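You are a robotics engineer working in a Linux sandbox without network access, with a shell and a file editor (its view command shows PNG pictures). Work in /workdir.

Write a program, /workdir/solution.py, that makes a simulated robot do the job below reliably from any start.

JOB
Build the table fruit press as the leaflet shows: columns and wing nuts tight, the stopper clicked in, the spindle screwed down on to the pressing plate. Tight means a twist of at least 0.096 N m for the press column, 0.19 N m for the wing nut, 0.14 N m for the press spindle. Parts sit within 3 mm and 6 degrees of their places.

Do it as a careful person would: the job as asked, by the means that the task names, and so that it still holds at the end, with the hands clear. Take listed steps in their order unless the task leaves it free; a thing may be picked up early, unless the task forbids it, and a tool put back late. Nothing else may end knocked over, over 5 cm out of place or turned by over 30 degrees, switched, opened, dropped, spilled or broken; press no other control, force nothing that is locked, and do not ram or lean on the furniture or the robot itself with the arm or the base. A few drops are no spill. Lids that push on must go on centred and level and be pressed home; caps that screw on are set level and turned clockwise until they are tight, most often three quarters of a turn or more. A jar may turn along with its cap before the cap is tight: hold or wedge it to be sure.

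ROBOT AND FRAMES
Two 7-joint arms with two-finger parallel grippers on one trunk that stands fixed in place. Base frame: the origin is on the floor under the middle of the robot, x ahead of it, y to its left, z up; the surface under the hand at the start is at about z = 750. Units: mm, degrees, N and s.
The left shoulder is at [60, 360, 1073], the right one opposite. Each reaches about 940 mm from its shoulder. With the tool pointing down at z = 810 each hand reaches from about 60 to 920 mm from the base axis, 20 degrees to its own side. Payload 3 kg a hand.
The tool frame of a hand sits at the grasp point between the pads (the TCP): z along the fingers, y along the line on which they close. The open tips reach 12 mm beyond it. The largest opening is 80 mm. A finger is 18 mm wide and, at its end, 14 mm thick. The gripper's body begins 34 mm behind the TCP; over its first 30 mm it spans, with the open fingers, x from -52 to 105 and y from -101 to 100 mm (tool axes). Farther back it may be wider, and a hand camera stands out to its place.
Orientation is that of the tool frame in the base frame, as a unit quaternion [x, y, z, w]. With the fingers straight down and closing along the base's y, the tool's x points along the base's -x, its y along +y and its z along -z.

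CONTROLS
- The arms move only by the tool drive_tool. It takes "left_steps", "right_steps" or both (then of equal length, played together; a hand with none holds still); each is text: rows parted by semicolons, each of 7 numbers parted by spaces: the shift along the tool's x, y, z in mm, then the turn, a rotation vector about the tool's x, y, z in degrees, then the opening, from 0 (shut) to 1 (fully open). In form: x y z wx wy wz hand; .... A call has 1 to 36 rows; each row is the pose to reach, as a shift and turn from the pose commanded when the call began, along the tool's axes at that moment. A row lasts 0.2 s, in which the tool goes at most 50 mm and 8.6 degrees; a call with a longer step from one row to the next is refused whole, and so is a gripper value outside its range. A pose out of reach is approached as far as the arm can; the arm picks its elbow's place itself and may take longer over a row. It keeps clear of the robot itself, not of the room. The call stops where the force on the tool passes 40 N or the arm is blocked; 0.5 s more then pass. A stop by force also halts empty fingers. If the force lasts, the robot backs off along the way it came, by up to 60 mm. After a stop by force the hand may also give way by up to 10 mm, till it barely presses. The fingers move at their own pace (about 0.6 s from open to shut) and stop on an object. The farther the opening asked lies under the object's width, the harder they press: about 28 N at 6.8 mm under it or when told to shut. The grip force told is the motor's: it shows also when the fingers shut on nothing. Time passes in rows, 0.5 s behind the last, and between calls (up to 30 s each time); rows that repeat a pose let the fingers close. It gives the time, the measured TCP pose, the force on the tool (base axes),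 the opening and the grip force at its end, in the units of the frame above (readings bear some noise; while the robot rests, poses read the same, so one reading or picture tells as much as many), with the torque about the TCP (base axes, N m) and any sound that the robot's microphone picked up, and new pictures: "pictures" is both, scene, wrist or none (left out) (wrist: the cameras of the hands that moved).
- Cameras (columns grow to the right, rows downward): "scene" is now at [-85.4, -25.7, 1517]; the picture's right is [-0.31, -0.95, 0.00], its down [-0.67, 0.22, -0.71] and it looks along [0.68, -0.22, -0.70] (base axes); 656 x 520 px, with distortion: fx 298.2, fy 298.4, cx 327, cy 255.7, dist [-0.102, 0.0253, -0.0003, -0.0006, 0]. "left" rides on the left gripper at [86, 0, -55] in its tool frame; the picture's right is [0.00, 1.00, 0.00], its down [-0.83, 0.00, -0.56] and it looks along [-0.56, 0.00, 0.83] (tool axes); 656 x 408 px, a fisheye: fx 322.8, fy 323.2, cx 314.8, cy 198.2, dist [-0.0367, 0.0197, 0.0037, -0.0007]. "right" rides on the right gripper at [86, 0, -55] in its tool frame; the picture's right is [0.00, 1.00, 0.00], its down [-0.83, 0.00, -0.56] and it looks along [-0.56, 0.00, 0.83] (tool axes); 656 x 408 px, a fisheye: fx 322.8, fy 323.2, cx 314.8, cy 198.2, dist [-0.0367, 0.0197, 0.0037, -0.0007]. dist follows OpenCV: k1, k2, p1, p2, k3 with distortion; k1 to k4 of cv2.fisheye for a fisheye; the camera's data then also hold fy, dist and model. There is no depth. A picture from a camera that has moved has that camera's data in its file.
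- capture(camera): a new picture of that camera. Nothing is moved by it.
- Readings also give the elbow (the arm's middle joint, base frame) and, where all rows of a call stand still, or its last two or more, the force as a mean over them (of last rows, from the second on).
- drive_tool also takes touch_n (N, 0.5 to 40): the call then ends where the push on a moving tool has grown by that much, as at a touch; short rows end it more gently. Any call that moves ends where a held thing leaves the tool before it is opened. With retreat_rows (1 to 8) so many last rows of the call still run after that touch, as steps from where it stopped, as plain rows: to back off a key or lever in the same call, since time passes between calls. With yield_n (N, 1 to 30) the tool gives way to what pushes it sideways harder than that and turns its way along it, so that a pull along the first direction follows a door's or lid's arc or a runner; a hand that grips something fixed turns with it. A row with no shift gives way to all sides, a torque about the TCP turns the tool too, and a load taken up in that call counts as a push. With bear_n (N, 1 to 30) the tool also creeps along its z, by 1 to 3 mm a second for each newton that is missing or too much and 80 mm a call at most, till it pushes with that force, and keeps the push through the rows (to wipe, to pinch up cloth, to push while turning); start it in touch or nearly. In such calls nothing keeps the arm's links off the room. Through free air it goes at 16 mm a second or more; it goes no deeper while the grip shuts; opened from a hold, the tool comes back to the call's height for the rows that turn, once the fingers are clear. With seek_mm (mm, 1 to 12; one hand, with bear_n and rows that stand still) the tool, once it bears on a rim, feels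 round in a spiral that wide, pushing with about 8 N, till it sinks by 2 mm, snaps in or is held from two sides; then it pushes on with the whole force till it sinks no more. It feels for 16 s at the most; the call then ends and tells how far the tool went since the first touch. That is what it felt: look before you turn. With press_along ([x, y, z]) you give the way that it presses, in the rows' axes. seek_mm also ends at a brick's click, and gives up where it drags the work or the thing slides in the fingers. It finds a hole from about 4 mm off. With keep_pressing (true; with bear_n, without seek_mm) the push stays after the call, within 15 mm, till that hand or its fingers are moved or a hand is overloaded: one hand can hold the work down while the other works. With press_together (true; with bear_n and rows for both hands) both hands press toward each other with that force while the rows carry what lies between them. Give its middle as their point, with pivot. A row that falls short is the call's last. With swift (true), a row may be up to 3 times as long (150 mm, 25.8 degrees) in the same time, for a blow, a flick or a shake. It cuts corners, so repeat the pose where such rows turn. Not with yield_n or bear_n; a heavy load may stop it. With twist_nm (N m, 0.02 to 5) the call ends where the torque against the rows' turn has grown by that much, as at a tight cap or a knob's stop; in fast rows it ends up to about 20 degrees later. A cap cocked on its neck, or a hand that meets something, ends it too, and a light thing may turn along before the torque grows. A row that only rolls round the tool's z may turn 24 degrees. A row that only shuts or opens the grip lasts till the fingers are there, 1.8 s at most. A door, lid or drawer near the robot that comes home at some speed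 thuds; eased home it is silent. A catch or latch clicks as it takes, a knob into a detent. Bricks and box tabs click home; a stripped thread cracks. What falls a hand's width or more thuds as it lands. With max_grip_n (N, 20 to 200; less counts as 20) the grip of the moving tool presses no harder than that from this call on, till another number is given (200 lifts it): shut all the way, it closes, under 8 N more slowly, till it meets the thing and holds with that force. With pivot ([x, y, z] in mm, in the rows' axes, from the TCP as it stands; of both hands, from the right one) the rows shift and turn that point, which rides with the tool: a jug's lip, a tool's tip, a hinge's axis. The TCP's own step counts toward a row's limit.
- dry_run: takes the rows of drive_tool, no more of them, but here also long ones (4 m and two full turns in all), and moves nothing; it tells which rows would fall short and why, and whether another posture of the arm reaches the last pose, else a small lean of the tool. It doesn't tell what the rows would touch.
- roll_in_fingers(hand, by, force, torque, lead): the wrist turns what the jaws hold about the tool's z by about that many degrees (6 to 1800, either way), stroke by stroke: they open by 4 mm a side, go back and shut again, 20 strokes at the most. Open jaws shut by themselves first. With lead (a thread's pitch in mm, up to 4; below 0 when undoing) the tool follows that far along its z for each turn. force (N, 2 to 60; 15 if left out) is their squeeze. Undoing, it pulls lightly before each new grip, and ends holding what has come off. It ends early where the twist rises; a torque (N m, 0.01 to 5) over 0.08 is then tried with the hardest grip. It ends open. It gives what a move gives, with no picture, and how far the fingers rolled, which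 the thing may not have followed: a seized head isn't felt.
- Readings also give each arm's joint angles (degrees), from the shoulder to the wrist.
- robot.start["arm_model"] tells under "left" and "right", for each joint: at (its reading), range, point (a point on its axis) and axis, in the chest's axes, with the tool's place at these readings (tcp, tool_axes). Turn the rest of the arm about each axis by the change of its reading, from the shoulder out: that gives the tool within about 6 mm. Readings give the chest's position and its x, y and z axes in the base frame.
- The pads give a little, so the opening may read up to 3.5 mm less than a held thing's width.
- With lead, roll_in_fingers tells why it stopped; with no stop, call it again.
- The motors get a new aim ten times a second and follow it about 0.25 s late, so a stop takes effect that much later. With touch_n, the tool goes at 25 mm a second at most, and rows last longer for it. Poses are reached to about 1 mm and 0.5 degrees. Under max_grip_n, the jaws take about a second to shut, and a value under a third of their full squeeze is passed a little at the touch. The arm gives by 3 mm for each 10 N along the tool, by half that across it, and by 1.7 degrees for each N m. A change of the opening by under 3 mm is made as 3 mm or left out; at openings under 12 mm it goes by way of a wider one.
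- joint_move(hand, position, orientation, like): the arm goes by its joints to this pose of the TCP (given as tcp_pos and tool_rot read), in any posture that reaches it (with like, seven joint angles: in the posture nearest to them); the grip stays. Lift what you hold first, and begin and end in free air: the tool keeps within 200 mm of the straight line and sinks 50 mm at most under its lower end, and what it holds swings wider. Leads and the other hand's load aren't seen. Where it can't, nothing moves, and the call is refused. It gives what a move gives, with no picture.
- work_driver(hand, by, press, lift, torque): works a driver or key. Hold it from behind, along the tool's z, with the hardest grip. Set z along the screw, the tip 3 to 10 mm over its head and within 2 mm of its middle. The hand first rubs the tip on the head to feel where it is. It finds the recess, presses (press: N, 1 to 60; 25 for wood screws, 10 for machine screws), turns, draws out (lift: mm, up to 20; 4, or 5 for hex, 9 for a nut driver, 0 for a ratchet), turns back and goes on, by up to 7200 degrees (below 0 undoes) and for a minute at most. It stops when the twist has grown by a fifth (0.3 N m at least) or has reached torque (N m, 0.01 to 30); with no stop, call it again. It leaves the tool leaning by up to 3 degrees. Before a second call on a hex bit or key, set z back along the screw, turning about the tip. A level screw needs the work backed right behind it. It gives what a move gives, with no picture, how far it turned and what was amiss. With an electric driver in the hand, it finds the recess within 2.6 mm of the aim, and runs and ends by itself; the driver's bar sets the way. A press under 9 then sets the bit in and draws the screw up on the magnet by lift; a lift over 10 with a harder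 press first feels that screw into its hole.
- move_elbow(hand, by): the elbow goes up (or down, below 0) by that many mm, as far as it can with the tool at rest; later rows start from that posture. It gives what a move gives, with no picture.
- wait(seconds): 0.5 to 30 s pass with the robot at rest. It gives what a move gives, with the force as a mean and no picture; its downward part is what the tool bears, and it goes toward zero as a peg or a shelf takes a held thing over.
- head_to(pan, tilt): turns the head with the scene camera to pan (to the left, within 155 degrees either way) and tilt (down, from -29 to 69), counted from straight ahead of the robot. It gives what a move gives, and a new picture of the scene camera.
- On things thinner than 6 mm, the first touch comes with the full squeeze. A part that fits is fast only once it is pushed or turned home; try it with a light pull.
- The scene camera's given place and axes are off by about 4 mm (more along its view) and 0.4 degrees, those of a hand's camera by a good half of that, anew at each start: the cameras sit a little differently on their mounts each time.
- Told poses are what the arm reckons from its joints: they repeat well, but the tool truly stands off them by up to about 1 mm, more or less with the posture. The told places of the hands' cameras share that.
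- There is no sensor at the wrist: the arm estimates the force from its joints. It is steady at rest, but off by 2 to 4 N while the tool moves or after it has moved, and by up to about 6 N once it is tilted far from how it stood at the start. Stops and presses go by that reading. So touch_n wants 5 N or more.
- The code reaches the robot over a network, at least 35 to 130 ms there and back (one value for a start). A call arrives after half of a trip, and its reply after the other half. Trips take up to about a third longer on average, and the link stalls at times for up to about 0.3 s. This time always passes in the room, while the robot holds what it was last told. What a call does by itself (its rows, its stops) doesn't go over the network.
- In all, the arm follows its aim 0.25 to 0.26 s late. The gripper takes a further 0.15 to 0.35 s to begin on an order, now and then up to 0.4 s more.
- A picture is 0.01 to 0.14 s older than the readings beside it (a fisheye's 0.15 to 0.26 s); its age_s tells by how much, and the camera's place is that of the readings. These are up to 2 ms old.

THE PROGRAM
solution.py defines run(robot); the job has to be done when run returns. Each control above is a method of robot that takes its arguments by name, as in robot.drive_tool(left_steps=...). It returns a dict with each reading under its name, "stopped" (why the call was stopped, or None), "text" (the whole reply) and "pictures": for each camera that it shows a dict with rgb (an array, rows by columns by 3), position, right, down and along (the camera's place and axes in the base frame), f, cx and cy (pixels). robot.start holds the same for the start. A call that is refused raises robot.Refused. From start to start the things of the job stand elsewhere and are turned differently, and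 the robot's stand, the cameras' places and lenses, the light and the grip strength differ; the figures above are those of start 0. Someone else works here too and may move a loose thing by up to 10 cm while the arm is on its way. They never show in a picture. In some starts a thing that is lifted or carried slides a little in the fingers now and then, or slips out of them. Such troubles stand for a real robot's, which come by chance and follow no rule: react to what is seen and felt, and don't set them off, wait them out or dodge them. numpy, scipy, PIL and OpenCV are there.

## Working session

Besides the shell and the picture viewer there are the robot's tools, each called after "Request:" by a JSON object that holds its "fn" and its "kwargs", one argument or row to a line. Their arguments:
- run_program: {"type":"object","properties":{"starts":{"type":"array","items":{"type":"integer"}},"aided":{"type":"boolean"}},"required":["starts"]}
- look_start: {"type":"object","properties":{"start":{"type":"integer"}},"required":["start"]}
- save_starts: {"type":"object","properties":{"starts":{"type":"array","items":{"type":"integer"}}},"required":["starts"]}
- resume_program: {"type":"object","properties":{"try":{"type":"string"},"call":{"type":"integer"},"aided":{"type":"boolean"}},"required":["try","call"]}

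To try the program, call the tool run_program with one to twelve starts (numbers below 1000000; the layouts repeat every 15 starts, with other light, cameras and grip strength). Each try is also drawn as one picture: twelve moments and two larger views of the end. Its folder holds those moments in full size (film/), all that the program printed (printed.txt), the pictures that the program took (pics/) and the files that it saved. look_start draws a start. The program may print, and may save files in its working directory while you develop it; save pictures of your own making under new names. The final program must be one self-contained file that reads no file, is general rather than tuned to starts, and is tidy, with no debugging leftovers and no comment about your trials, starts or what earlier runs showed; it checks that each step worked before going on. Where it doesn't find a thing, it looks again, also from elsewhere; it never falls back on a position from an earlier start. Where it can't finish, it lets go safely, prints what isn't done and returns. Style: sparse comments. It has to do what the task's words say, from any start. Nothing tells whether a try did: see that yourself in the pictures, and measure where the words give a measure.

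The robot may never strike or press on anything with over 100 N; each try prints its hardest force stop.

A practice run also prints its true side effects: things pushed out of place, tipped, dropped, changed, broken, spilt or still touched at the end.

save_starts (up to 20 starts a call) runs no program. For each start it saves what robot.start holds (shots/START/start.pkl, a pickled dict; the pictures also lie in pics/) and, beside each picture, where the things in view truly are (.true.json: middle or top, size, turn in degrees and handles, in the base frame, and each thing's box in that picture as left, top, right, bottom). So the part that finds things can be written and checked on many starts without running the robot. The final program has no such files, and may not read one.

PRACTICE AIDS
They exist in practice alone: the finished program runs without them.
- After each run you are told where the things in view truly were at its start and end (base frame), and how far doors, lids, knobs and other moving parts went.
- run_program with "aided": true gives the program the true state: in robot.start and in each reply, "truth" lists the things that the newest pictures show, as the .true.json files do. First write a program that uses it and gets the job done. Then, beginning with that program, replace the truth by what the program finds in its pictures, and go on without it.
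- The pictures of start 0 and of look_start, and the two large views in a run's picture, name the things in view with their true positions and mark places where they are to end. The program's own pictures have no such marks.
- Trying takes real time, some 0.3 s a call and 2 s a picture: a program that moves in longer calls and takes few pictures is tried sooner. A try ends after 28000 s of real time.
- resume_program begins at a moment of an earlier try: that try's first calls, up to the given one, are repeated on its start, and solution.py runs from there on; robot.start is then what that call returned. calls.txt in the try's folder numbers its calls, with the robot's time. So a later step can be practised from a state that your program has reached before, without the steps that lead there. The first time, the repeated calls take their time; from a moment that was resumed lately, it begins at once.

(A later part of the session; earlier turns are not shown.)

```bash
cd /workdir; sed -n 1,300p src/50_job.py
```

```text
# ---------------------------------------------------------------- the job

SURVEY = {'right': [(170, -20), (130, -190), (130, -360), (20, -470), (-90, -350), (-90, -190), (-130, -20)],
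          'left': [(-50, 280), (-100, 150), (130, 130), (130, 330), (-50, 300)]}
PECKS = [(0, 0), (0, 1.3), (0, -1.3), (1.2, 0), (-1.2, 0), (1.2, 1.5), (-1.2, 1.5), (-1.2, -1.5), (1.2, -1.5),
         (0, 2.8), (0, -2.8)]


class Job:
    def __init__(self, robot):
        self.robot = robot
        self.right, self.left = self.arms = Arm(robot, 'right'), Arm(robot, 'left')
        self.base = self.board = self.leaflet = None
        self.fixed, self.parts = [], []

    def things(self, *but):
        return [thing for thing in self.fixed + self.parts if thing.pose is not None and thing not in but]

    # Moving and looking

    def park(self, arm):
        home = upright((380, np.copysign(540, arm.shoulder[1]), 1100), 0)
        if norm((arm.pose - home)[:3, 3]) > 30:
            self.go(arm, home, arm.opening)

    def go(self, arm, goal, opening):
        """Goes up, across and down, as high as the things on the way ask for."""
        points = np.r_[tips(max(opening, arm.opening, arm.gap)), BODY][::2]
        if arm.load:
            points = np.r_[points, carry(arm.hold, arm.load.shape.points[::3])]
        pace = (45, 15) if arm.load else (70, 19)
        for _ in range(2):
            up, over = overpass(arm, arm.aim, goal, Relief(self.things()), points)
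            rising = arm.steps(arm.aim, [up, up], *pace) if up[2, 3] > arm.aim[2, 3] + 2 else []
            poses = arm.steps(up, [over, over, goal] if over[2, 3] > goal[2, 3] + 2 else [goal], *pace) + [goal] * 2
            if arm.drive(rising + poses, [arm.opening] * len(rising) + [opening] * len(poses), swift=True):
                miss = inverse(arm.aim) @ arm.pose
                arm.aim = arm.aim @ nudge(0.5 * np.r_[miss[:3, 3], rotvec(miss[:3, :3])])
                return
            if arm.stopped:
                break
        arm.shunned.append(goal)
        raise Trouble('the %s arm did not get there' % arm.side)

    def travel(self, arm, goal, opening):
        self.park(self.left if arm is self.right else self.right)
        self.go(arm, goal, opening)

    def look(self, target, count=1, distance=200, arms=None, earlier=()):
        """Views of a point from several sides."""
        views, relief = [], Relief(self.things())
        for _ in range(count):
            choices = [(*viewpoint(arm, target, distance, relief, [*earlier, *views]), arm) for arm in arms or self.arms]
            cost, pose, arm = min(choices, key=lambda one: one[0] + norm((one[1] - one[2].pose)[:3, 3]) / 300)
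            if np.isfinite(cost):
                self.travel(arm, pose, 80)
                views.append(arm.view())
        return views

    def survey(self, arm, earlier=()):
        views = []
        for x, y in SURVEY[arm.side]:
            target = carry(self.board.pose, (x, y, 8))
            near = [view for view in [*earlier, *views] if norm(view.project(target) - view.centre) < 60]
            views += self.look(target, 1, 250, [arm], near)
        return views

    # Finding things

    def lay_out(self, board):
        """Puts down what the kit has at set places on its board."""
        self.board = Thing(BOARD, board)
        self.fixed = [self.base, self.board, self.leaflet, Thing(LABEL, board), Thing(TABLE, board @ frame((-174, 0, -12)))]
        homes = {'column': PINS, 'slat': SLOTS[::-1], 'bar': [RISERS], 'nut': [None] * 2}
        self.parts = [Part(kind, None if home is None else board @ home)
                      for kind in KINDS.values() for home in homes.get(kind.name, [None])]

    def find_bench(self):
        picture = self.robot.start['pictures']['scene']
        for pan in (-10, -35, 15, None):
            scene = View(picture)
            at, score = red_disc(scene, 795)
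            if score > 0.5:
                break
            if pan is None:
                raise Trouble('the base of the press is not in sight')
            for arm in self.arms:
                self.park(arm)
            picture = self.robot.head_to(pan=pan, tilt=45)['pictures']['scene']
        self.base, self.leaflet = Thing(BASE, frame((*at[:2], 762))), Thing(LEAFLET, None)
        self.lay_out(self.base.pose)
        scene.explain(self.things())
        turns = [spun(self.base.pose @ frame((265, 0, -12)), Z, a) for a in range(-24, 25, 3)]
        pose = slide(LEAFLET, turns, grid(np.arange(-70, 71, 10), np.arange(-400, 401, 10)), [scene], 8)
        self.leaflet.pose = fit(LEAFLET, pose, [scene], [], (20, 20, 0.1, 0.1, 0.1, 5), pose, (8, 6, 4, 3))

    def measure_base(self):
        """Finds the base and the mounting error of the right hand's camera together."""
        views = []
        for _ in range(3):
            views += self.look(carry(self.base.pose, 30 * Z), 4, 235, [self.right], views)
            find_fingers(views)
            for view in views:
                view.explain([])
            turns = [spun(self.base.pose, Z, a) for a in range(-8, 9, 4)]
            pose = slide(BASE, turns, grid(*[np.arange(-40, 41, 4)] * 2), views, 4)
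            spread = (10, 10, 8, 0.01, 0.01, 5)
            pose = fit(BASE, pose, views, [], spread, pose, (8, 6, 4), None, 500)
            pose = fit(BASE, pose, views, [], spread, pose, (4, 3, 3, 2, 2), LENS_SPREAD, 500)
            if agreement(BASE, pose, views, []) > 0.2:
                self.base.pose, self.right.lens = pose, inverse(views[0].told) @ views[0].pose
                self.lay_out(pose)
                return views
        raise Trouble('the base of the press is not clear to see')

    def take_stock(self):
        self.find_bench()
        views = self.measure_base() + self.survey(self.right)
        board = self.board.pose
        self.lay_out(fit(BOARD, board, views, self.things(self.board), (1.5, 1.5, 0.01, 0.01, 0.01, 1), board, most=800))
        lefts = self.survey(self.left)
        find_fingers(lefts)
        fit(BOARD, self.board.pose, lefts, self.things(self.board), (0.5, 0.5, 0.5, 0.01, 0.01, 0.1), self.board.pose,
            (6, 4, 3, 2, 2), LENS_SPREAD, 800)
        self.left.lens = inverse(lefts[0].told) @ lefts[0].pose
        views += lefts
        self.leaflet.pose = fit(LEAFLET, self.leaflet.pose, views, self.things(self.leaflet), (10, 10, 0.1, 0.1, 0.1, 3),
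                                self.leaflet.pose, (10, 8, 6, 4, 3))
        for name in ('hoop', 'plate', 'spindle', 'nut', 'stopper'):
            for part in self.of_kind(name):
                score, pose = locate(part.kind, views, self.things())
                if score > part.kind.least:
                    part.pose = pose
                elif pose is not None:
                    part.last_seen = carry(pose, part.shape.middle)

    def of_kind(self, name):
        return [part for part in self.parts if part.kind.name == name]

    def find(self, part):
        """Looks closely at a part where it is thought to be, and else searches the table for it."""
        kind, earlier = part.kind, []
        near = part.last_seen if part.pose is None else part.middle
        part.in_stand = False
        for search in range(3):
            if search or near is None:
                earlier += self.survey(self.right, earlier) + self.survey(self.left, earlier)
                pose = locate(kind, earlier[-12:], self.things(part))[1]
                near = None if pose is None else carry(pose, kind.shape.middle)
            for count in (2, 3) * (near is not None):
                part.views = self.look(near, count)
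                hints = part.hints + [part.pose] * (part.pose is not None)
                score, pose = locate(kind, part.views, self.things(part), near, 160, hints)
                if score > 0.6 * kind.least:
                    way, near = norm(carry(pose, kind.shape.middle) - near), carry(pose, kind.shape.middle)
                    part.pose, part.last_seen = pose if score > kind.least else None, near
                    if score > kind.least and way < 30:
                        part.hints, part.seat = [], self.seat_under(part)
                        return
            part.pose = None
        raise Trouble('it is not to be found')

    def seat_under(self, part):
        """The free seat in which a part stands, if any."""
        goals = places(part.kind, self.base, part.kind.seats, self.things(part))
        return next((goal for goal in goals if norm((self.base.pose @ goal.local - part.pose)[:2, 3]) < 3
                     and abs(rotvec((inverse(self.base.pose @ goal.local) @ part.pose)[:3, :3])[2]) < 9
                     and self.sits(part, goal, False)), None)

    def sits(self, part, goal, home):
        """Whether a part's pose is that of its seat: right home, or else on the way there."""
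        seat, kind = self.base.pose @ goal.local, part.kind
        travel = kind.thread.travel if kind.thread else 0
        height, lean = (part.pose - seat)[2, 3] + travel, norm(between(part.pose[:3, 2], seat[:3, 2]))
        turned = 0 if kind.rounded or kind.thread else wrap(bearing(part.pose[:3, 0]) - bearing(seat[:3, 0]), 180)
        slack = 0 if home else travel + 1 + 3 * (kind.shape is STOPPER)
        return (-3.5 < height < 2.2 + slack and lean < (4.5 if home or not slack > 1 else 12) and abs(turned) < 5
                and norm((part.pose - seat)[:2, 3]) < (2.5 if home else 4))

    def inspect(self, part, views):
        """Sets the pose of a part that was put in its seat to what the views show; tells whether they show it."""
        seat, kind = self.base.pose @ part.seat.local, part.kind
        pose = frame((*seat[:2, 3], part.pose[2, 3]), turn(Z, bearing(part.pose[:3, 0])))
        rivals = [pose] + [spun(pose, heading(a), lean) for lean in (5, 10, 18) for a in range(0, 360, 45)]
        if not kind.rounded:
            rivals += [spun(pose, Z, a) for a in (range(-90, 90, 5) if kind.thread else range(-20, 21, 4))]
        rises = np.outer(np.arange(-6, part.seat.depth + 8, 1.5), Z)
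        score, part.pose = refit(part.shape, pose, views, self.things(part), (0.5, 0.5, 2, 1.5, 1.5, 3),
                                 frame(pose[:3, 3]), rivals, rises)
        if score < 0.5 * kind.least:
            part.pose = pose
        return score >= 0.5 * kind.least

    # Carrying parts

    def plan(self, part, later=None, **options):
        """The next leg for a part, one that the arm is known to get through."""
        for _ in range(5):
            now = self.things(part)
            leg = route(self.arms, part, self.base, self.board, now, later or now, **options)
            if not leg:
                return None
            self.park(self.left if leg.arm is self.right else self.right)
            ends = [leg.source @ leg.grasp.pose, leg.goal.host.pose @ leg.goal.local @ leg.grasp.pose]
            ways = [[leg.arm.in_reach(at_height(end, 980)), end] for end in ends]
            if leg.arm.can_pass(ways[0] + ways[0][:1] + ways[1]):
                return leg
            leg.arm.shunned.append(ends[leg.arm.can_pass(ways[0])])
        return None

    def pick(self, part, leg):
        arm, grasp = leg.arm, leg.grasp
        taking = inverse(part.pose) @ leg.source @ grasp.pose
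        self.travel(arm, part.pose @ taking @ BACK, grasp.opening)
        view, others = arm.view(), self.things(part)
        spread = (1.5, 1.5, 0.3, 1.5, 1.5, 2) if part.in_stand else (2, 2, 0.7, 1.5, 1.5, 4)
        pose = fit(part.shape, part.pose, [view] + part.views, others, spread, frame(part.pose[:3, 3]), (6, 4, 3, 2))
        view.explain(others)
        if agreement(part.shape, pose, [view], others) < 0.5 * part.kind.least:
            raise Trouble('it is no longer where it was')
        part.pose = pose
        tool = pose @ taking
        arm.move(tool @ frame(-24 * Z))
        arm.settle(tool @ frame(-24 * Z), within=0.7)
        if arm.feel((tool - arm.pose)[:3, 3], 7):
            if norm((tool - arm.pose)[:3, 3]) > 2.5:
                arm.shunned.append(tool)
                raise Trouble('the fingers met something')
            arm.shift(0.7 * Z)
        else:
            arm.settle(tool, within=0.6)
            if grasp.short > 7 and arm.feel(-2.5 * Z, 6):
                arm.shift(0.7 * Z)
        arm.fingers(0)
        if not -4 < arm.gap - grasp.width < 2.5:
            arm.shunned.append(tool)
            arm.fingers(grasp.opening)
            raise Trouble('the fingers did not shut on it')
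        slip = inverse(arm.pose) @ tool
        arm.hold = nudge(np.r_[slip[:3, 3] * [1, 0, 1], rotvec(slip[:3, :3]) * Y]) @ inverse(grasp.pose)
        arm.load, arm.grasp = part, grasp
        part.pose, part.hints, part.views, part.in_stand, part.fast = None, [pose], [], False, False
        arm.shift(24 * Z, step=12)

    def see_load(self, arm, goal):
        """Measures how the part sits in the fingers and where its goal is; tells how much that changed."""
        view, shape, host = arm.view(), arm.load.shape, goal.host
        before = (host.pose @ goal.local - arm.pose @ arm.hold)[:3, 3]
        pads, pose = arm.pose @ frame(3 * Z), arm.pose @ arm.hold
        if goal.depth:
            host.pose = fit(host.shape, host.pose, [view], self.things(host) + [Thing(shape, pose)],
                            (1.5, 1.5, 0.01, 0.01, 0.01, 0.7), host.pose, (6, 4, 3, 2), most=600)
        rivals = [spun(pads, Y, a) @ inverse(pads) @ pose for a in (0, -3, 3, -6, 6, -10, 10, -14, 14, -19, 19, -25, 25)]
        slides = grid(*[np.arange(-9, 9.1, 1.5)] * 2) @ pads[:3, [0, 2, 1]].T
        score, pose = refit(shape, pose, [view], self.things(), (0.5, 0.3, 0.4, 0.3, 1, 0.3), pads, rivals, slides)
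        if score > 0.4 * arm.load.kind.least:
            arm.hold = inverse(arm.pose) @ pose
        return norm((host.pose @ goal.local - arm.pose @ arm.hold)[:3, 3] - before)

    @staticmethod
    def above(arm, goal, height, aside=(0, 0)):
        """The tool pose that holds the part this high over its goal."""
        return moved(goal.host.pose @ goal.local @ frame((*aside, 0)), height * Z) @ inverse(arm.hold)

    @staticmethod
    def left_to_go(arm, goal):
        return (arm.pose @ arm.hold - goal.host.pose @ goal.local)[2, 3]

    def enter(self, arm, goal):
        """Lowers the part into its goal, feeling for the way in; tells whether it went in."""
        kind = arm.load.kind
        force = 22 if kind.shape is STOPPER and goal.host is self.base else 6
        pecking = kind.shape in (STOPPER, SLAT)
        height = goal.depth + 3
        for aside in PECKS if pecking else PECKS[:1] * 3:
            pose = self.above(arm, goal, height, aside)
            arm.move(pose, step=15)
            arm.settle(pose, arm.hold[:3, 3])
            arm.feel(-(height + (4 if goal.depth else 8)) * Z, force)
            if goal.depth and self.left_to_go(arm, goal) > 0.6 * goal.depth and not pecking:
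                arm.bear(8, seek_mm=3)
            if not goal.depth or self.left_to_go(arm, goal) < 0.6 * goal.depth:
                if goal.depth and self.left_to_go(arm, goal) > 1.5:
                    arm.feel(-(self.left_to_go(arm, goal) + 3) * Z, max(force, 10))
                return True
            height = self.left_to_go(arm, goal) + 2.5
            if height > goal.depth + 12:
                break
        return False

    def put(self, arm, goal):
        cloud = carry(goal.host.pose @ goal.local, arm.load.shape.points)
        low = goal.depth + 10
        high = max(low, Relief(self.things()).rise(cloud, 9) + 10)
        self.travel(arm, self.above(arm, goal, high), 0)
        for _ in range(3):
            for _ in range(3):
                change = self.see_load(arm, goal)
```

```bash
cd /workdir; sed -n 300,600p src/50_job.py; cat dev/wrap.py; cat dev/scrA.py; cat mk.sh build.sh
```

```text
                change = self.see_load(arm, goal)
                if change < 2.5 and self.left_to_go(arm, goal) < low + 15:
                    break
                if change > 2.5:
                    arm.move(self.above(arm, goal, max(low, self.left_to_go(arm, goal))), rest=2)
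                else:
                    arm.move(self.above(arm, goal, self.left_to_go(arm, goal)))
                    if not arm.move(self.above(arm, goal, low), rest=2):
                        raise Trouble('it caught on the way down')
            if self.enter(arm, goal):
                return
            arm.shift(10 * Z, rest=2)
        raise Trouble('it does not go in')

    def let_go(self, arm, goal=None):
        part = arm.load
        part.pose = goal.host.pose @ goal.local if goal and goal.depth else arm.pose @ arm.hold
        part.in_stand = bool(goal and goal.depth and goal.host is self.board)
        arm.load = None
        arm.fingers(arm.grasp.opening)
        self.back_off(arm)

    @staticmethod
    def back_off(arm):
        arm.move(arm.in_reach(arm.aim @ BACK), rest=2)
        arm.raise_elbow()

    def transfer(self, part, leg):
        arm, goal = leg.arm, leg.goal
        self.pick(part, leg)
        part.hints.append(goal.host.pose @ goal.local)
        self.put(arm, goal)
        part.hints = []
        if goal.host is self.base:
            part.seat = goal
            if part.kind.thread:
                return self.screw(arm, part)
        self.let_go(arm, goal)

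    # Fastening

    def screw(self, arm, part, turned=0):
        """Turns a part that sits on its thread, stroke by stroke, till the twist says that it is tight."""
        thread, seat = part.kind.thread, self.base.pose @ part.seat.local
        grip = seat[:3, 3] + (part.kind.grips[0].point[2] + 3.3) * Z
        arm.load = None
        part.pose = arm.pose @ arm.hold
        if tilt(arm.aim @ frame(rot=DOWN)) > 1.5 or norm((arm.pose[:3, 3] - grip)[:2]) > 1.5:
            arm.fingers(thread.opening)
            arm.move(upright(grip, arm.split(arm.aim)[6]))
        stops, winged = 0, part.shape is not COLUMN
        angle = arm.posture(arm.aim)[2] + thread.stroke / 2
        while stops < 2 and turned < (thread.degrees + 900 if winged else thread.degrees - 220):
            left = thread.travel * max(0, 1 - turned / thread.degrees)
            if angle > 10:
                angle = angle if winged else min(angle, thread.degrees - 200 - turned)
                before, slow = arm.posture(arm.pose)[2], turned + angle > thread.degrees - 450
                sink = min(left, thread.travel * angle / thread.degrees)
                poses = [arm.aim] * (3 if arm.opening else 0)
                poses += arm.rolled(arm.aim, angle, sink, 8 if stops else 15 if slow and winged else 23.5)
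                free = arm.drive(poses, [0] * len(poses), swift=True, twist_nm=0.3 if stops else 0.4)
                if not free and not any(word in arm.stopped for word in ('torque', 'twist')):
                    raise Trouble('the hand was stopped while it turned')
                turned += before - arm.posture(arm.pose)[2]
                stops = 0 if free else stops + 1
                left -= sink
            arm.fingers(thread.opening)
            part.pose = frame(seat[:3, 3] + (left - thread.travel) * Z, turn(Z, bearing((arm.pose @ arm.hold)[:3, 0])))
            if stops == 2:
                break
            back = 20 if stops else thread.stroke if winged else thread.stroke / 2 - arm.posture(arm.aim)[2]
            if arm.posture(arm.aim)[2] + back > 155:
                back = 0
            poses = [arm.aim] + arm.rolled(arm.aim, -back - 0.01, 0, 23.5)
            end = frame(arm.aim[:3, 3] + (grip + (left - thread.travel) * Z - arm.pose[:3, 3]) * [0.5, 0.5, 0.8],
                        upright(grip, arm.split(poses[-1])[6])[:3, :3])
            if thread.lift and back > 30:
                poses = [moved(pose, thread.lift * Z) for pose in poses[:1] + poses + poses[-1:]] + [end]
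            else:
                poses = poses[1:-1] + [end]
            if not arm.drive(poses, [thread.opening] * len(poses), swift=True):
                raise Trouble('the hand was stopped while it went back')
            angle = 65 if stops else arm.posture(arm.aim)[2] + thread.stroke / 2
        part.fast = stops == 2 if winged else any(arm.tighten(500, 0.2, 1.25) for _ in range(2))
        self.back_off(arm)
        if not part.fast:
            raise Trouble('it does not get tight')

    def reach_for(self, part, at, yaws, opening):
        """Brings the best placed hand down to a point on a part that is in its seat."""
        relief = Relief(self.things(part))
        tools = np.array([upright(at, yaw) for yaw in yaws])
        checks = [(tips(opening), 2, 1, np.inf), (BODY, 9, 5, np.inf)]
        costs = np.array([charge(strain(arm, tools, relief, 35), tools, relief, checks)
                          + abs(arm.posture(tools)[2] - arm.posture(arm.aim)[2]) / 400
                          + norm(arm.pose[:3, 3] - at) / 300 for arm in self.arms])
        if not np.isfinite(costs.min()):
            raise Trouble('no hand gets at it')
        side, yaw = np.unravel_index(costs.argmin(), costs.shape)
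        arm, tool = self.arms[side], tools[yaw]
        self.travel(arm, tool @ frame(-22 * Z), opening)
        arm.settle(tool @ frame(-22 * Z), within=0.6)
        return arm, tool

    def screw_on(self, part):
        """Takes up a part again that is on its thread but not yet tight."""
        seat = self.base.pose @ part.seat.local
        at = np.r_[seat[:2, 3], part.pose[2, 3] + part.kind.grips[0].point[2] + 3.3]
        yaws = bearing(part.pose[:3, 0]) + np.arange(0, 360, 15 if part.kind.rounded else 180)
        arm, tool = self.reach_for(part, at, yaws, part.kind.thread.opening)
        if arm.feel((tool - arm.pose)[:3, 3], 7):
            raise Trouble('the fingers met something')
        arm.hold = inverse(arm.pose) @ part.pose
        self.screw(arm, part, part.kind.thread.degrees * np.clip((seat - part.pose)[2, 3] / part.kind.thread.travel, 0, 1))

    def click_in(self, part):
        """Presses on the stopper with the shut fingers, harder and harder, till it clicks."""
        top = carry(self.base.pose @ part.seat.local, 38.4 * Z)
        arm, _ = self.reach_for(part, top + 12 * Z, range(0, 360, 15), 0)
        arm.feel(-28 * Z, 7)
        for newtons in (14, 22, 30):
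            if not arm.clicked:
                arm.bear(newtons)
        if not arm.clicked:
            arm.shift(-6 * Z, step=1)
        part.fast, arm.aim = True, arm.pose
        self.back_off(arm)
        arm.fingers(60)
        if not arm.clicked:
            print('The stopper was pressed as hard as the arm can, but no click was heard.')

    # Seeing it through

    def advance(self, part):
        """Does the next thing that a part needs."""
        if not part.seat and not part.in_stand:
            self.find(part)
        if not part.seat:
            for arm in self.arms:
                arm.clicked = False
            leg = self.plan(part)
            self.transfer(part, leg) if leg else self.clear_round(part)
        while part.seat and not part.done:
            part.fast |= part.shape is STOPPER and any(arm.clicked for arm in self.arms)
            ready = part.fast or not (part.kind.thread or part.shape is STOPPER)
            if self.confirm(part, ready):
                part.done = ready
                if not ready:
                    self.screw_on(part) if part.kind.thread else self.click_in(part)
                continue
            part.fast = False
            if not self.sits(part, part.seat, False) or not part.kind.thread:
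                part.seat = None
            raise Trouble('it does not sit right')

    def confirm(self, part, home):
        """Whether a part sits in its seat, as seen from where the hand is or, in doubt, from two more sides."""
        arm = min(self.arms, key=lambda one: norm(one.pose[:3, 3] - part.middle))
        views, pose = [arm.view()], part.pose
        if self.inspect(part, views) and self.sits(part, part.seat, home):
            return True
        part.pose = pose
        views += self.look(part.middle, 2, 170, earlier=views)
        return self.inspect(part, views) and self.sits(part, part.seat, home)

    def clear_round(self, part):
        """Moves away a loose part that keeps the hands from this one."""
        loose = [other for other in self.parts if other is not part and other.pose is not None and not other.seat]
        for other in sorted(loose, key=lambda one: norm(one.middle - part.middle) - one.shape.radius)[:4]:
            rest = self.things(part, other)
            if route(self.arms, part, self.base, self.board, rest, rest):
                return self.set_aside(other, avoid=part.middle)
        raise Trouble('no hand gets at it')

    def set_aside(self, part, **options):
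        if not part.in_stand:
            self.find(part)
        leg = self.plan(part, direct=False, **options)
        if not leg:
            raise Trouble('the %s can not be moved' % part.kind.name)
        self.transfer(part, leg)

    def make_room(self):
        """Lays parts down elsewhere that no hand would get at once the press has grown."""
        built = []
        for part in self.parts:
            if part.pose is not None and part.shape not in (COLUMN, SLAT):
                later = self.fixed + built + [one for one in self.parts[len(built) + 1:] if one.pose is not None]
                for _ in range(3):
                    leg = route(self.arms, part, self.base, self.board, later, later)
                    if not built or leg and leg.cost < 25:
                        break
                    self.attempt(self.set_aside, part, later=later)
                    if part.pose is None:
                        break
            seats = places(part.kind, self.base, part.kind.seats, built)
            built.append(Thing(part.shape, self.base.pose @ seats[0].local))

    def attempt(self, step, part, **options):
        """Tries a step; after trouble the hands are left empty and clear."""
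        try:
            step(part, **options)
        except (Trouble, self.robot.Refused) as trouble:
            print('%s: %s' % (part.kind.name, trouble))
            part.in_stand = False
            for arm in self.arms:
                self.free_hand(arm)

    def free_hand(self, arm):
        part = arm.load
        try:
            if part:
                arm.check_load()
                self.lay_down(arm)
        except Dropped:
            part.last_seen, arm.load = carry(arm.pose @ arm.hold, part.shape.middle), None
            part.last_seen[2] = min(part.last_seen[2], Relief(self.things()).height(part.last_seen, 5) + 15)
        except (Trouble, self.robot.Refused):
            arm.feel(-max(1, -Relief(self.fixed).rise(carry(arm.pose @ arm.hold, part.shape.points)) + 3) * Z)
            self.let_go(arm)
        if arm.pose[2, 3] < 1050:
            arm.aim = arm.pose
            arm.fingers(min(80, arm.gap + 14) if arm.opening == 0 else arm.opening)
            self.back_off(arm)

    def lay_down(self, arm):
        """Puts what a hand holds where it can be taken up again."""
        kind, things = arm.load.kind, self.things()
        relief, down = Relief(things), downward(arm.load.hints[0])
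        goals = places(kind, self.board, kind.stands, things)
        for rest, _ in kind.rests:
            rest = nearest_rest(kind, rest, down)
            goals += [goal._replace(cost=goal.cost + 3) for goal in spots(kind, rest, self.board, relief, arm.pose[:3, 3])]
        poses = np.array([goal.host.pose @ goal.local for goal in goals])
        costs = prices(arm, [arm.grasp], poses, True, relief, 30)[0] + [goal.cost for goal in goals]
        if not np.isfinite(costs.min()):
            raise Trouble('there is no room for it')
        goal = goals[costs.argmin()]
        self.put(arm, goal)
        self.let_go(arm, goal)

    def mount(self, part):
        for _ in range(12):
            self.attempt(self.advance, part)
            if part.done:
                return
        raise Trouble('the %s could not be mounted' % part.kind.name)

    def review(self):
        """A last look at the whole press."""
        views = self.look(carry(self.base.pose, 110 * Z), 4, 230)
        for part in self.parts:
            seen = self.inspect(part, views)
            part.done = not seen or self.sits(part, part.seat, False)


def run(robot):
    job = Job(robot)
    try:
        job.take_stock()
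        job.make_room()
        for part in job.parts:
            job.mount(part)
        job.review()
    except (Trouble, robot.Refused) as trouble:
        print('Stopped:', trouble)
    for arm in job.arms:
        try:
            job.park(arm)
        except (Trouble, robot.Refused) as trouble:
            print('Not parked:', trouble)
    undone = [part.kind.name for part in job.parts if not part.done] if job.parts else list(KINDS)
    print('Not done: ' + ', '.join(undone) if undone else 'The press is built.')


# ======================= development wrapper (not part of the final program)
import pickle as _pk, time as _tm, traceback as _tb
np.set_printoptions(suppress=True, precision=1, linewidth=200)
_LOG = open('log.txt', 'w', buffering=1); _EV = []; _S = dict(n=0, t=0, t0=_tm.time(), truth=None)
_NAMES = {id(v): k for k, v in list(globals().items()) if isinstance(v, Shape)}
def log(*a): _LOG.write('%4d %6.1f ' % (_S['n'], _S['t']) + ' '.join(str(x) for x in a) + '\n')
_print = print
def print(*a): log('PRINT', *a); _print(int(_S['t']), *a)
class _Cap(BaseException): pass
class _Proxy:
    def __init__(s, r): s.r, s.start, s.Refused = r, r.start, r.Refused
    def __getattr__(s, name):
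        def call(**kw):
            if _S['t'] > CAP: raise _Cap()
            who = [f.name for f in _tb.extract_stack()[:-1] if f.name not in ('drive', 'move', 'shift', 'w', '<module>')][-2:]
            try: r = getattr(s.r, name)(**kw)
            except s.Refused as e: _S['n'] += 1; log('  REFUSED', name, who, e, str(kw)[:600]); raise
            _S['n'] += 1; _S['t'] = r.get('time', _S['t'])
            side = 'left' if 'left_steps' in kw or 'left' in (kw.get('hand'), kw.get('camera')) else 'right'
            if name == 'capture': _S['truth'] = r.get('truth'); log('  .capture', side)
            elif name == 'dry_run': log('  .dry', side, r['text'][:230])
            else:
                q = frame(r[side + '_tcp_pos'], Rotation.from_quat(r[side + '_tool_rot']).as_matrix()); a = _S['job'].arms[side == 'left']
                sp = a.split(q); rows = kw.get(side + '_steps', '').count(';') + 1
                log('  .%s %s/%s n%d' % (side[0], *who, rows), sp[:3], 'L%.0f Y%.0f' % (norm(sp[3:6]), sp[6]), 'g%.1f' % r[side + '_finger_gap'], 'F', np.array(r[side + '_ft_force']).round(), 'T%.2f' % r[side + '_ft_torque'][2],
                    'q', [int(x) for x in r[side + '_joint angles'][2::2]], (r['stopped'] or '')[:110], r.get('heard') or '', r.get('fingers rolled') or '')
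            return r
        return call
def _pp(p): return 'None' if p is None else '%s t%.1f y%.0f' % (p[:3, 3], tilt(p), bearing(p[:3, 0]))
def _true(shape, pose):
    nm = _NAMES[id(shape)].lower(); c = carry(pose, shape.middle)
    ts = [t for t in _S['truth'] or [] if nm in t['name'] and norm(t['centre'] - c) < 150]
    if not ts: return ''
    t = min(ts, key=lambda t: norm(t['centre'] - c)); return '| est-true %s tilt %s' % (c - t['centre'], t['tilt'])
def _ev(tag, shape, views, things, p0, p1, score):
    _EV.append(dict(tag=tag, n=_S['n'], shape=_NAMES[id(shape)], views=[(getattr(v, 'n', 0), getattr(v, 'side', 'scene'), v.pose, v.gap) for v in views],
                    things=[(_NAMES[id(t.shape)], t.pose) for t in things], p0=p0, p1=p1, score=score))
    log('EV%d' % (len(_EV) - 1), tag, _NAMES[id(shape)], '%.2f' % score, _pp(p1), '' if p0 is None or p1 is None else 'd%s r%s' % ((p1 - p0)[:3, 3], rotvec(p1[:3, :3] @ p0[:3, :3].T)), '' if p1 is None else _true(shape, p1))
def _caller(): return [f.name for f in _tb.extract_stack() if f.name != 'w'][-2]
_view, _refit, _locate, _fit, _agree = Arm.view, refit, locate, fit, agreement
def w(s): v = _view(s); v.n, v.side = _S['n'], s.side; return v
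Arm.view = w
def w(shape, pose, views, things, *a): r = _refit(shape, pose, views, things, *a); _ev(_caller(), shape, views, things, pose, r[1], r[0]); return r
refit = w
def w(kind, views, things, *a): r = _locate(kind, views, things, *a); _ev(_caller(), kind.shape, views, things, None, r[1], r[0]); return r
locate = w
def w(shape, pose, views, things, *a, **k):
    r = _fit(shape, pose, views, things, *a, **k); c = _caller()
    if c not in ('refit', 'polish', '<listcomp>'): _ev('fit:' + c, shape, views, things, pose, r, 0)
    return r
fit = w
def w(*a):
    r = _agree(*a); c = _caller()
    if c in ('pick', 'measure_base'): log('agreement %.2f' % r)
    return r
agreement = w
def _trace(name):
    f = getattr(Job, name)
    def w(s, *a, **k):
        log('>', name, *[x.kind.name for x in a if isinstance(x, Part)]); r = f(s, *a, **k)
        if name == 'plan' and r:
            a, b = [r.arm.split(p @ r.grasp.pose) for p in (r.source, r.goal.host.pose @ r.goal.local)]
            log('LEG %s c%.1f %s %s L%.0f Y%.0f -> %s%s L%.0f Y%.0f grip%s w%.1f short%s' % (r.arm.side, r.cost, 'R' if r.grasp.rough else '', a[:3], norm(a[3:6]), a[6], 'seat' if r.goal.host is s.base else 'stand' if r.goal.depth else 'spot', b[:3], norm(b[3:6]), b[6], r.grasp.pose[:3, 3], r.grasp.width, r.grasp.short))
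        if name in ('enter', 'confirm'): log('<', name, r, '' if name != 'enter' else 'left %.1f' % s.left_to_go(*a))
        if name == 'take_stock': log('lens', [(x.lens[:3, 3], rotvec(x.lens[:3, :3])) for x in s.arms])
        if name in ('mount', 'take_stock'): _pk.dump(_EV, open('events.pkl', 'wb')); log('real', int(_tm.time() - _S['t0']))
        return r
    setattr(Job, name, w)
for _n in 'take_stock make_room mount find plan pick put enter confirm screw screw_on click_in clear_round set_aside lay_down review'.split(): _trace(_n)
_init = Job.__init__
def w(s, r): _S['job'] = s; _init(s, r)
Job.__init__ = w
def stage(job, part):
    ready = []
    def step(part):
        if not part.in_stand: job.find(part)
        leg = job.plan(part)
        if not leg or leg.goal.host is job.base: ready.append(1)
        else: job.transfer(part, leg)
    for _ in range(6):
        if not ready: job.attempt(step, part)
_run = run
def run(robot):
    try: (script or _run)(_Proxy(robot))
    except _Cap: print('time cap')
    except Exception: log(_tb.format_exc()); print(_tb.format_exc()[-500:])
    _pk.dump(_EV, open('events.pkl', 'wb'))
CAP, script = 1400, None
CAP=340
def script(robot):
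    k=layout(robot); job=Job(robot); job.take_stock(); K=job.of_kind
    if k in (5,7,11,13): todo=[(Job.mount,K('stopper')[0])]+[(stage,p) for p in K('nut') if p.pose is None or tilt(p.pose)>30]+[(stage,K('spindle')[0])]+[(Job.mount,p) for p in K('slat')[:2]]
    elif k in (1,2,12,14): todo=[(Job.mount,K('stopper')[0]),(stage,K('spindle')[0])]+[(Job.mount,p) for p in K('slat')[:5]+K('hoop')+K('plate')]
    else: todo=[(Job.mount,p) for p in K('column')+K('bar')+K('nut')[:1]]
    for f,p in todo:
        try: f(job,p)
        except Exception:
            log(_tb.format_exc()); print(_tb.format_exc()[-200:])
            for a in job.arms: job.free_hand(a)
#!/bin/sh
# usage: mk.sh [script]  -> solution.py with the dev wrapper
cd /workdir; sh build.sh; cat dev/sol.py dev/wrap.py dev/lay.py $1 > solution.py; python3 -c "import solution"; rm -f log.txt
#!/bin/sh
cd /workdir; cat src/[0-9]*.py > dev/sol.py
```

```bash
cd /workdir; cat dev/mock.py; echo ------; cat dev/ev.py; echo -----; cat dev/lg.sh; cat dev/lay.py; cat dev/t19.py; cat dev/t21.py; ls dev runs
```

```text
"""Kinematic stand-in for the robot with perfect sight: checks logic, row limits and collisions."""
from dl import *
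import pickle, traceback, random
class Refused(Exception): pass
def depth(points,thing):
    p=carry(inverse(thing.pose),points); s=thing.shape
    p=p[((p>s.points.min(0)-1)&(p<s.points.max(0)+1)).all(1)]
    if not len(p): return -9
    return -((s.planes[...,:3]@p.T+s.planes[...,3:]).max(1)).min()
class Mock:
    Refused=Refused
    def __init__(s,k,world=None,verbose=True,drops=0):
        s.start=pickle.load(open('/workdir/shots/%d/start.pkl'%k,'rb')); s.t=0; s.n=0; s.v=verbose; s.pics=0; s.drops=drops
        w=world or pickle.load(open('/workdir/dev/world%d.pkl'%k,'rb'))
        s.T=[Thing(sh,p) for sh,(n,p) in zip((BASE,BOARD,LABEL,TABLE,LEAFLET),w)]+[Part(KINDS[n],p) for n,p in w[5:]]
        for p in s.T[5:]: p.turned=0; p.pose=grounded(p.shape,p.pose,Relief(s.T[:5]))
        s.A={d:dict(pose=frame(s.start[d+'_tcp_pos'],Rotation.from_quat(s.start[d+'_tool_rot']).as_matrix()),gap=79.9,held=None) for d in('left','right')}
        s.model={d:Arm(s,d) for d in s.A}; s.hits={}
    def reply(s,stopped=None,**kw):
        r=dict(stopped=stopped,text='',time=s.t,**kw); s.n+=1
        for d,a in s.A.items():
            r[d+'_tcp_pos']=a['pose'][:3,3]; r[d+'_tool_rot']=Rotation.from_matrix(a['pose'][:3,:3]).as_quat(); r[d+'_finger_gap']=a['gap']; r[d+'_joint angles']=[0]*7
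            r[d+'_ft_force']=r[d+'_ft_torque']=[0,0,0]
        return r
    def capture(s,camera):
        p=dict(s.start['pictures'][camera]); c=s.A[camera]['pose']@LENS; s.pics+=1
        p.update(position=c[:3,3],right=c[:3,0],down=c[:3,1],along=c[:3,2]); return dict(pictures={camera:p})
    def dry_run(s,**kw): return dict(text='every row is in reach')
    def roll_in_fingers(s,hand,**kw):
        s.t+=14; p=min(s.T[5:],key=lambda p:norm(p.middle-s.A[hand]['pose'][:3,3])); p.pose=at_height(p.pose,s.T[0].pose[2,3]+35.5)
        return s.reply('the twist at the wrist rose')
    def hole(s,p,pose):
        for host,hs in ((s.T[0],p.kind.seats),(s.T[1],p.kind.stands)):
            for l,d in hs:
                g=host.pose@l
                if norm((g-pose)[:2,3])<2 and tilt(pose)<8 and (pose-g)[2,3]<d+1: return g,host
        return None,None
    def drive_tool(s,swift=False,touch_n=None,bear_n=None,twist_nm=None,**kw):
        d='left' if 'left_steps' in kw else 'right'; a=s.A[d]; rows=[np.array(r.split(),float) for r in kw[d+'_steps'].split(';')]
        assert 1<=len(rows)<=36
        s.t+=.6; p0=a['pose']; prev=np.zeros(7); stop=None; heard=None
        for r in rows:
            dr=rotvec(turn(prev[3:6],1).T@turn(r[3:6],1)); lim=25.8 if swift else 24 if norm(dr[:2])<1e-3 else 8.6
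            if norm(r[:3]-prev[:3])>(150 if swift else 50) or norm(dr)>lim: raise Refused('row too long %s %s'%(r-prev,dr))
            prev=r
        if bear_n: s.t+=2; return s.reply(heard='snap' if bear_n>20 else None)
        for r in rows:
            s.t+=.2; goal=p0@nudge(r[:6]); start=a['pose']; rel=inverse(start)@goal; ch=np.r_[rel[:3,3],rotvec(rel[:3,:3])]
            o=r[6]*80; h=a['held']
            if h and o>a['gap']+1:
                g,host=s.hole(h,h.pose)
                if g is None:
                    rest=max((nearest_rest(h.kind,rs,downward(h.pose)) for rs,_ in h.kind.rests),key=lambda m:-m[2]@downward(h.pose))
                    rot=turn(between(h.pose[:3,:3]@-rest[2],-Z),1)@h.pose[:3,:3]; h.pose=frame(h.middle-rot@h.shape.middle,rot)
                    h.pose=moved(h.pose,Relief(s.T[:5]).rise(carry(h.pose,h.shape.points))*Z)
                elif not h.kind.thread or host is s.T[1]: h.pose=at_height(h.pose,g[2,3])
                a['held']=h=None
            if o==0 and not h and a['gap']>1:
                line=carry(start,np.outer(np.arange(-40,40,.5),Y)[:,None]+np.array([[x,0,z] for x in np.linspace(-8,8,9) for z in np.linspace(-5,11,9)]))
                line=line[abs(np.arange(-40,40,.5))<a['gap']/2]
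                for p in s.T[5:]:
                    if norm(p.middle-start[:3,3])<p.shape.radius+20:
                        ins=[i for i,l in enumerate(line) if depth(l,p)>0]
                        if ins: a['held']=h=p; a['hold']=inverse(start)@p.pose; a['gap']=(ins[-1]-ins[0]+1)*.5-.5
            if not h: a['gap']=o
            n=int(max(1,norm(ch[:3])/(.3 if touch_n else 12),norm(ch[3:])/6))
            for i in range(1,n+1):
                pose=start@nudge(ch*i/n)
                g,host=s.hole(h,h.pose) if h else (None,None)
                if h and h.kind.thread and host is s.T[0] and twist_nm:
                    th=h.kind.thread
                    if h.turned>th.degrees: stop='the torque grew'; break
                    h.turned+=ch[5]/n; h.pose=at_height(pose@a['hold'],g[2,3]-th.travel*h.turned/th.degrees)
                elif h:
                    new=pose@a['hold']
                    if touch_n and (new[2,3]<g[2,3] if g is not None else max(depth(carry(new,h.shape.points),t) for t in (s.T[1],s.T[3]))>.3): stop='touch on the row'; break
                    h.pose=new
                elif touch_n and max(depth(carry(pose,tips(a['gap'])),t) for t in s.T)>.3: stop='touch on the row'; break
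                a['pose']=pose
                if touch_n and i<n: continue
                far,bend,roll,_=s.model[d].posture(pose)
                if far>722 or bend>47 or abs(roll)>164: s.hit('reach',(int(far),int(bend),int(roll)),1)
                pts=carry(pose,np.r_[tips(a['gap']),BODY])
                for t in s.T:
                    if t is h or norm(t.middle-pose[:3,3])>t.shape.radius+220: continue
                    nm=t.kind.name if isinstance(t,Part) else 'fixed%d'%s.T.index(t)
                    s.hit('hand',nm,depth(pts,t))
                    if h and g is None: s.hit(h.kind.name,nm,depth(carry(h.pose,h.shape.points),t)-.5)
            if stop: break
            if h and swift and not twist_nm and s.drops and random.random()<s.drops:
                rot=turn(Z,random.uniform(0,360))@random.choice(h.kind.rests)[0]; h.pose=frame(h.middle-rot@h.shape.middle,rot)
                h.pose=moved(h.pose,Relief([t for t in s.T if t is not h]).rise(carry(h.pose,h.shape.points))*Z); a['held']=None; a['gap']=0
                print('   (dropped at',h.middle,')'); stop='the held thing left the tool'; break
        return s.reply(stop)
    def hit(s,a,b,dp):
        if dp>.4 and s.hits.get((a,b),-9)<s.n-3: s.hits[a,b]=s.n; print('   HIT',a,b,'%.1f'%dp,'call',s.n,[f.name for f in traceback.extract_stack() if f.filename.endswith('sol.py')][-4:])
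def patch(m):
    def true(shape,pose):
        p=min((t for t in m.T if t.shape is shape),key=lambda t:norm(t.middle-carry(pose,shape.middle))).pose.copy()
        if shape in (STOPPER,COLUMN,PLATE): p=spun(p,Z,bearing((inverse(p)@pose)[:3,0]))
        elif shape in (SLAT,HOOP,BAR,NUT,SPINDLE) and (inverse(p)@pose)[0,0]<0: p=spun(p,Z,180)
        return p
    def locate_(kind,views,things,near=None,reach=1000,hints=()):
        c=[t for t in m.T[5:] if t.kind is kind and all(norm(t.middle-o.middle)>9 for o in things if o.shape is t.shape) and (near is None or norm(t.middle-near)<reach)]
        return (.5,min(c,key=lambda t:0 if near is None else norm(t.middle-near)).pose.copy()) if c else (0,None)
    sol.fit=lambda shape,pose,*a,**k:true(shape,pose); sol.refit=lambda shape,pose,*a,**k:(.5,true(shape,pose))
    sol.slide=lambda shape,poses,*a:true(shape,poses[0]); sol.agreement=lambda *a:.5; sol.find_fingers=lambda v:0
    sol.locate=locate_; sol.View.explain=lambda *a:0
_plan=Job.plan
def plan(s,part,**kw):
    t=time.time(); leg=_plan(s,part,**kw); m=vars(s.robot).get('r',s.robot)
    if leg and m.v:
        a,b=[leg.arm.split(p@leg.grasp.pose) for p in (leg.source,leg.goal.host.pose@leg.goal.local)]
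        print('%4d %-7s %s c%.1f %s %s lean%2.0f yaw%4.0f -> %s%s lean%2.0f yaw%4.0f grip%s o%d %.1fs'%(m.t,part.kind.name,leg.arm.side[0],leg.cost,'R' if leg.grasp.rough else ' ',a[:3].astype(int),norm(a[3:6]),a[6],'seat' if leg.goal.host is s.base else 'stand' if leg.goal.depth else 'spot',b[:3].astype(int),norm(b[3:6]),b[6],leg.grasp.pose[:3,3].round(),leg.grasp.opening-leg.grasp.width,time.time()-t))
    elif not leg: qprint('NO LEG',part.kind.name,str(part.middle))
    return leg
Job.plan=plan
def setup(k,**kw):
    m=Mock(k,**kw); patch(m); j=Job(m); j.take_stock(); return m,j
_pr=print; _last=[None]
def qprint(*a):
    if a not in _last[-2:]: _pr(*a)
    _last.append(a)
sol.print=qprint
if __name__=='__main__':
    for k in map(int,sys.argv[1:]):
        m=Mock(k); patch(m); t=time.time(); print('== layout',k); sol.run(m); print('sim',int(m.t),'calls',m.n,'pics',m.pics,'cpu',int(time.time()-t))
------
"""python3 dev/ev.py RUN EV[:r] ...  -> /tmp/ev.png ; red = start pose, cyan = result"""
import sys,pickle,re,os
sys.path.insert(0,'/workdir/dev')
from dl import *
def folder(r): return glob.glob('/workdir/runs/%s'%r)[0]
def pics(r):
    d=folder(r); caps=[int(l.split()[0]) for l in open(d+'/log.txt') if ' .capture ' in l or ' head_to' in l]
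    fs=sorted(f for f in glob.glob(d+'/pics/*.png') if not os.path.basename(f).startswith('000_'))
    fs.sort(key=lambda f:int(os.path.basename(f).split('_')[0]))
    return dict(zip(caps,fs))
def events(r): return pickle.load(open(folder(r)+'/events.pkl','rb'))
def unpack(r,k):
    e=events(r)[k]; P=pics(r); views=[]
    for n,side,pose,gap in e['views']:
        if side=='scene': continue
        v=View(camlib.load(P[n]),np.eye(4),gap); v.pose=pose; v.n=n; views.append(v)
    return e,getattr(sol,e['shape']),views,[Thing(getattr(sol,s),p) for s,p in e['things']]
def tile(v,shape,poses,things,at,r,size=330):
    rp=r*323/norm(at-v.eye); s=size/2/rp; o=v.project(np.array(at,float))-rp
    im=cv2.warpAffine(np.float32(v.rgb),np.float32([[s,0,-o[0]*s],[0,s,-o[1]*s]]),(size,size),flags=cv2.INTER_CUBIC)
    im=np.ascontiguousarray((255*np.clip(im/255,0,1)**.8).astype(np.uint8))
    for pose,col in poses:
        if pose is None: continue
        b=v.blockers(things,carry(pose,shape.middle),shape.radius)
        Pp,T,L=v.outline(shape,pose,b)
        for p,q in zip(v.project(Pp-T*.4),v.project(Pp+T*.4)):
            cv2.line(im,tuple(((p-o)*s*16).astype(int)),tuple(((q-o)*s*16).astype(int)),col,1,cv2.LINE_AA,4)
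    return im
def save(ims,cols=4,f='/tmp/ev.png'):
    h=max(i.shape[0] for i in ims); w=max(i.shape[1] for i in ims); rows=-(-len(ims)//cols); out=np.zeros((rows*h,min(cols,len(ims))*w,3),np.uint8)
    for k,i in enumerate(ims): out[k//cols*h:k//cols*h+i.shape[0],k%cols*w:k%cols*w+i.shape[1]]=i
    cv2.imwrite(f,out[...,::-1])
if __name__=='__main__':
    ims=[]; run=None
    for a in sys.argv[1:]:
        if '_' in a: run=a; continue
        k,*r=a.split(':'); e,shape,views,things=unpack(run,int(k)); p=e['p1'] if e['p1'] is not None else e['p0']
        at=carry(p,shape.middle)
        for v in sorted([v for v in views if v.inside(v.project(at))],key=lambda v:norm(v.eye-at))[:int(r[1]) if len(r)>1 else 3]:
            im=tile(v,shape,[(e['p0'],(255,0,0)),(e['p1'],(0,255,255))],things,at,float(r[0]) if r and r[0] else shape.radius*1.3+14)
            cv2.putText(im,'%s EV%s n%d %.2f'%(run[-7:],k,v.n,e['score']),(3,14),0,.45,(0,255,0),1); ims.append(im)
    save(ims)
-----
#!/bin/sh
# lg.sh RUN from to  (call numbers)
awk -v a=${2:-0} -v b=${3:-99999} '$1>=a && $1<=b' runs/$1/log.txt | grep -v "\.capture\|every row is in reach" | sed 's/stopped in row \([0-9]*\) ([a-z]* hand): the /STOP\1 /; s/force on the tool changed by as much as was asked.*/touch/; s/torque grew by the amount asked.*/twist/; s/  */ /g; s/\[ /[/g; s/\. / /g; s/\.\]/]/g; s/-0 /0 /g' | cut -c1-${W:-170}
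_LAY={0: (579.3, 162.6, 1099.9), 1: (467.0, 261.7, 1050.4), 2: (502.0, 265.3, 1084.6), 3: (534.6, 170.2, 1090.6), 4: (559.4, 120.3, 1017.2), 5: (614.9, 265.0, 1020.2), 6: (488.8, 186.2, 1050.1), 7: (462.4, 263.3, 1118.7), 8: (601.5, 190.3, 1091.6), 9: (523.5, 110.0, 1105.0), 10: (504.7, 175.5, 1080.9), 11: (595.4, 176.6, 1069.8), 12: (527.4, 275.9, 1092.3), 13: (495.8, 298.2, 1041.1), 14: (626.3, 227.5, 1111.8)}
def layout(robot): return min(_LAY,key=lambda k:norm(np.subtract(_LAY[k],robot.start["left_tcp_pos"])))
from mock import *
for a in sys.argv[1:]:
    k,name=a.split(':'); m,j=setup(int(k)); print('==',k)
    for p in j.parts:
        if p.kind.name==name:
            p.kind.thread and setattr(Job,'screw',lambda s,arm,part,t=0:(s.let_go(arm),setattr(part,'done',True)))
            try: j.mount(p)
            except Trouble as e: print(e)
        elif list(KINDS).index(p.kind.name)<list(KINDS).index(name):
            t=min(m.T[5:],key=lambda t:norm(t.middle-p.middle)); g=places(p.kind,j.base,p.kind.seats,j.things(p))[0]
            p.pose=t.pose=moved(j.base.pose@g.local,-Z*(p.kind.thread.travel if p.kind.thread else 0)); p.seat=g
import sys; sys.path.insert(0,'/workdir'); sys.path.insert(0,'/workdir/dev')
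import os; os.chdir('/tmp')
import solution; sys.modules['sol']=solution
import mock
m=mock.Mock(int(sys.argv[1]),verbose=False); mock.patch(m); solution.run(m)
dev:
cal.pkl
calib_try.py
camlib.py
dimfit.py
dl.py
ev.py
expB.py
expC_body.py
expD_body.py
lay.py
lg.sh
lib0.py
mock.py
scrA.py
sol.py
src_ctx4
surv.py
t1.py
t10.py
t11.py
t12.py
t13.py
t14.py
t15.py
t16.py
t17.py
t18.py
t19.py
t2.py
t20.py
t21.py
t3.py
t4.py
t5.py
t6.py
t7.py
t8.py
t9.py
world1.pkl
world11.pkl
world12.pkl
world13.pkl
world2.pkl
world3.pkl
world5.pkl
world6.pkl
world7.pkl
world9.pkl
wrap.py

runs:
002_start0
003_start0
004_start0
005_start0
006_start0
007_start0
008_start0
009_start0
009_start15
010_start0
010_start1
010_start11
010_start12
010_start13
010_start15
010_start2
010_start3
010_start5
010_start6
010_start7
010_start9
011_start105
011_start120
011_start135
011_start15
011_start150
011_start30
011_start45
011_start60
011_start75
011_start90
012_start0
012_start1
012_start2
013_start1
013_start10
013_start11
013_start12
013_start13
013_start14
013_start2
013_start3
013_start4
013_start5
013_start7
013_start8
```

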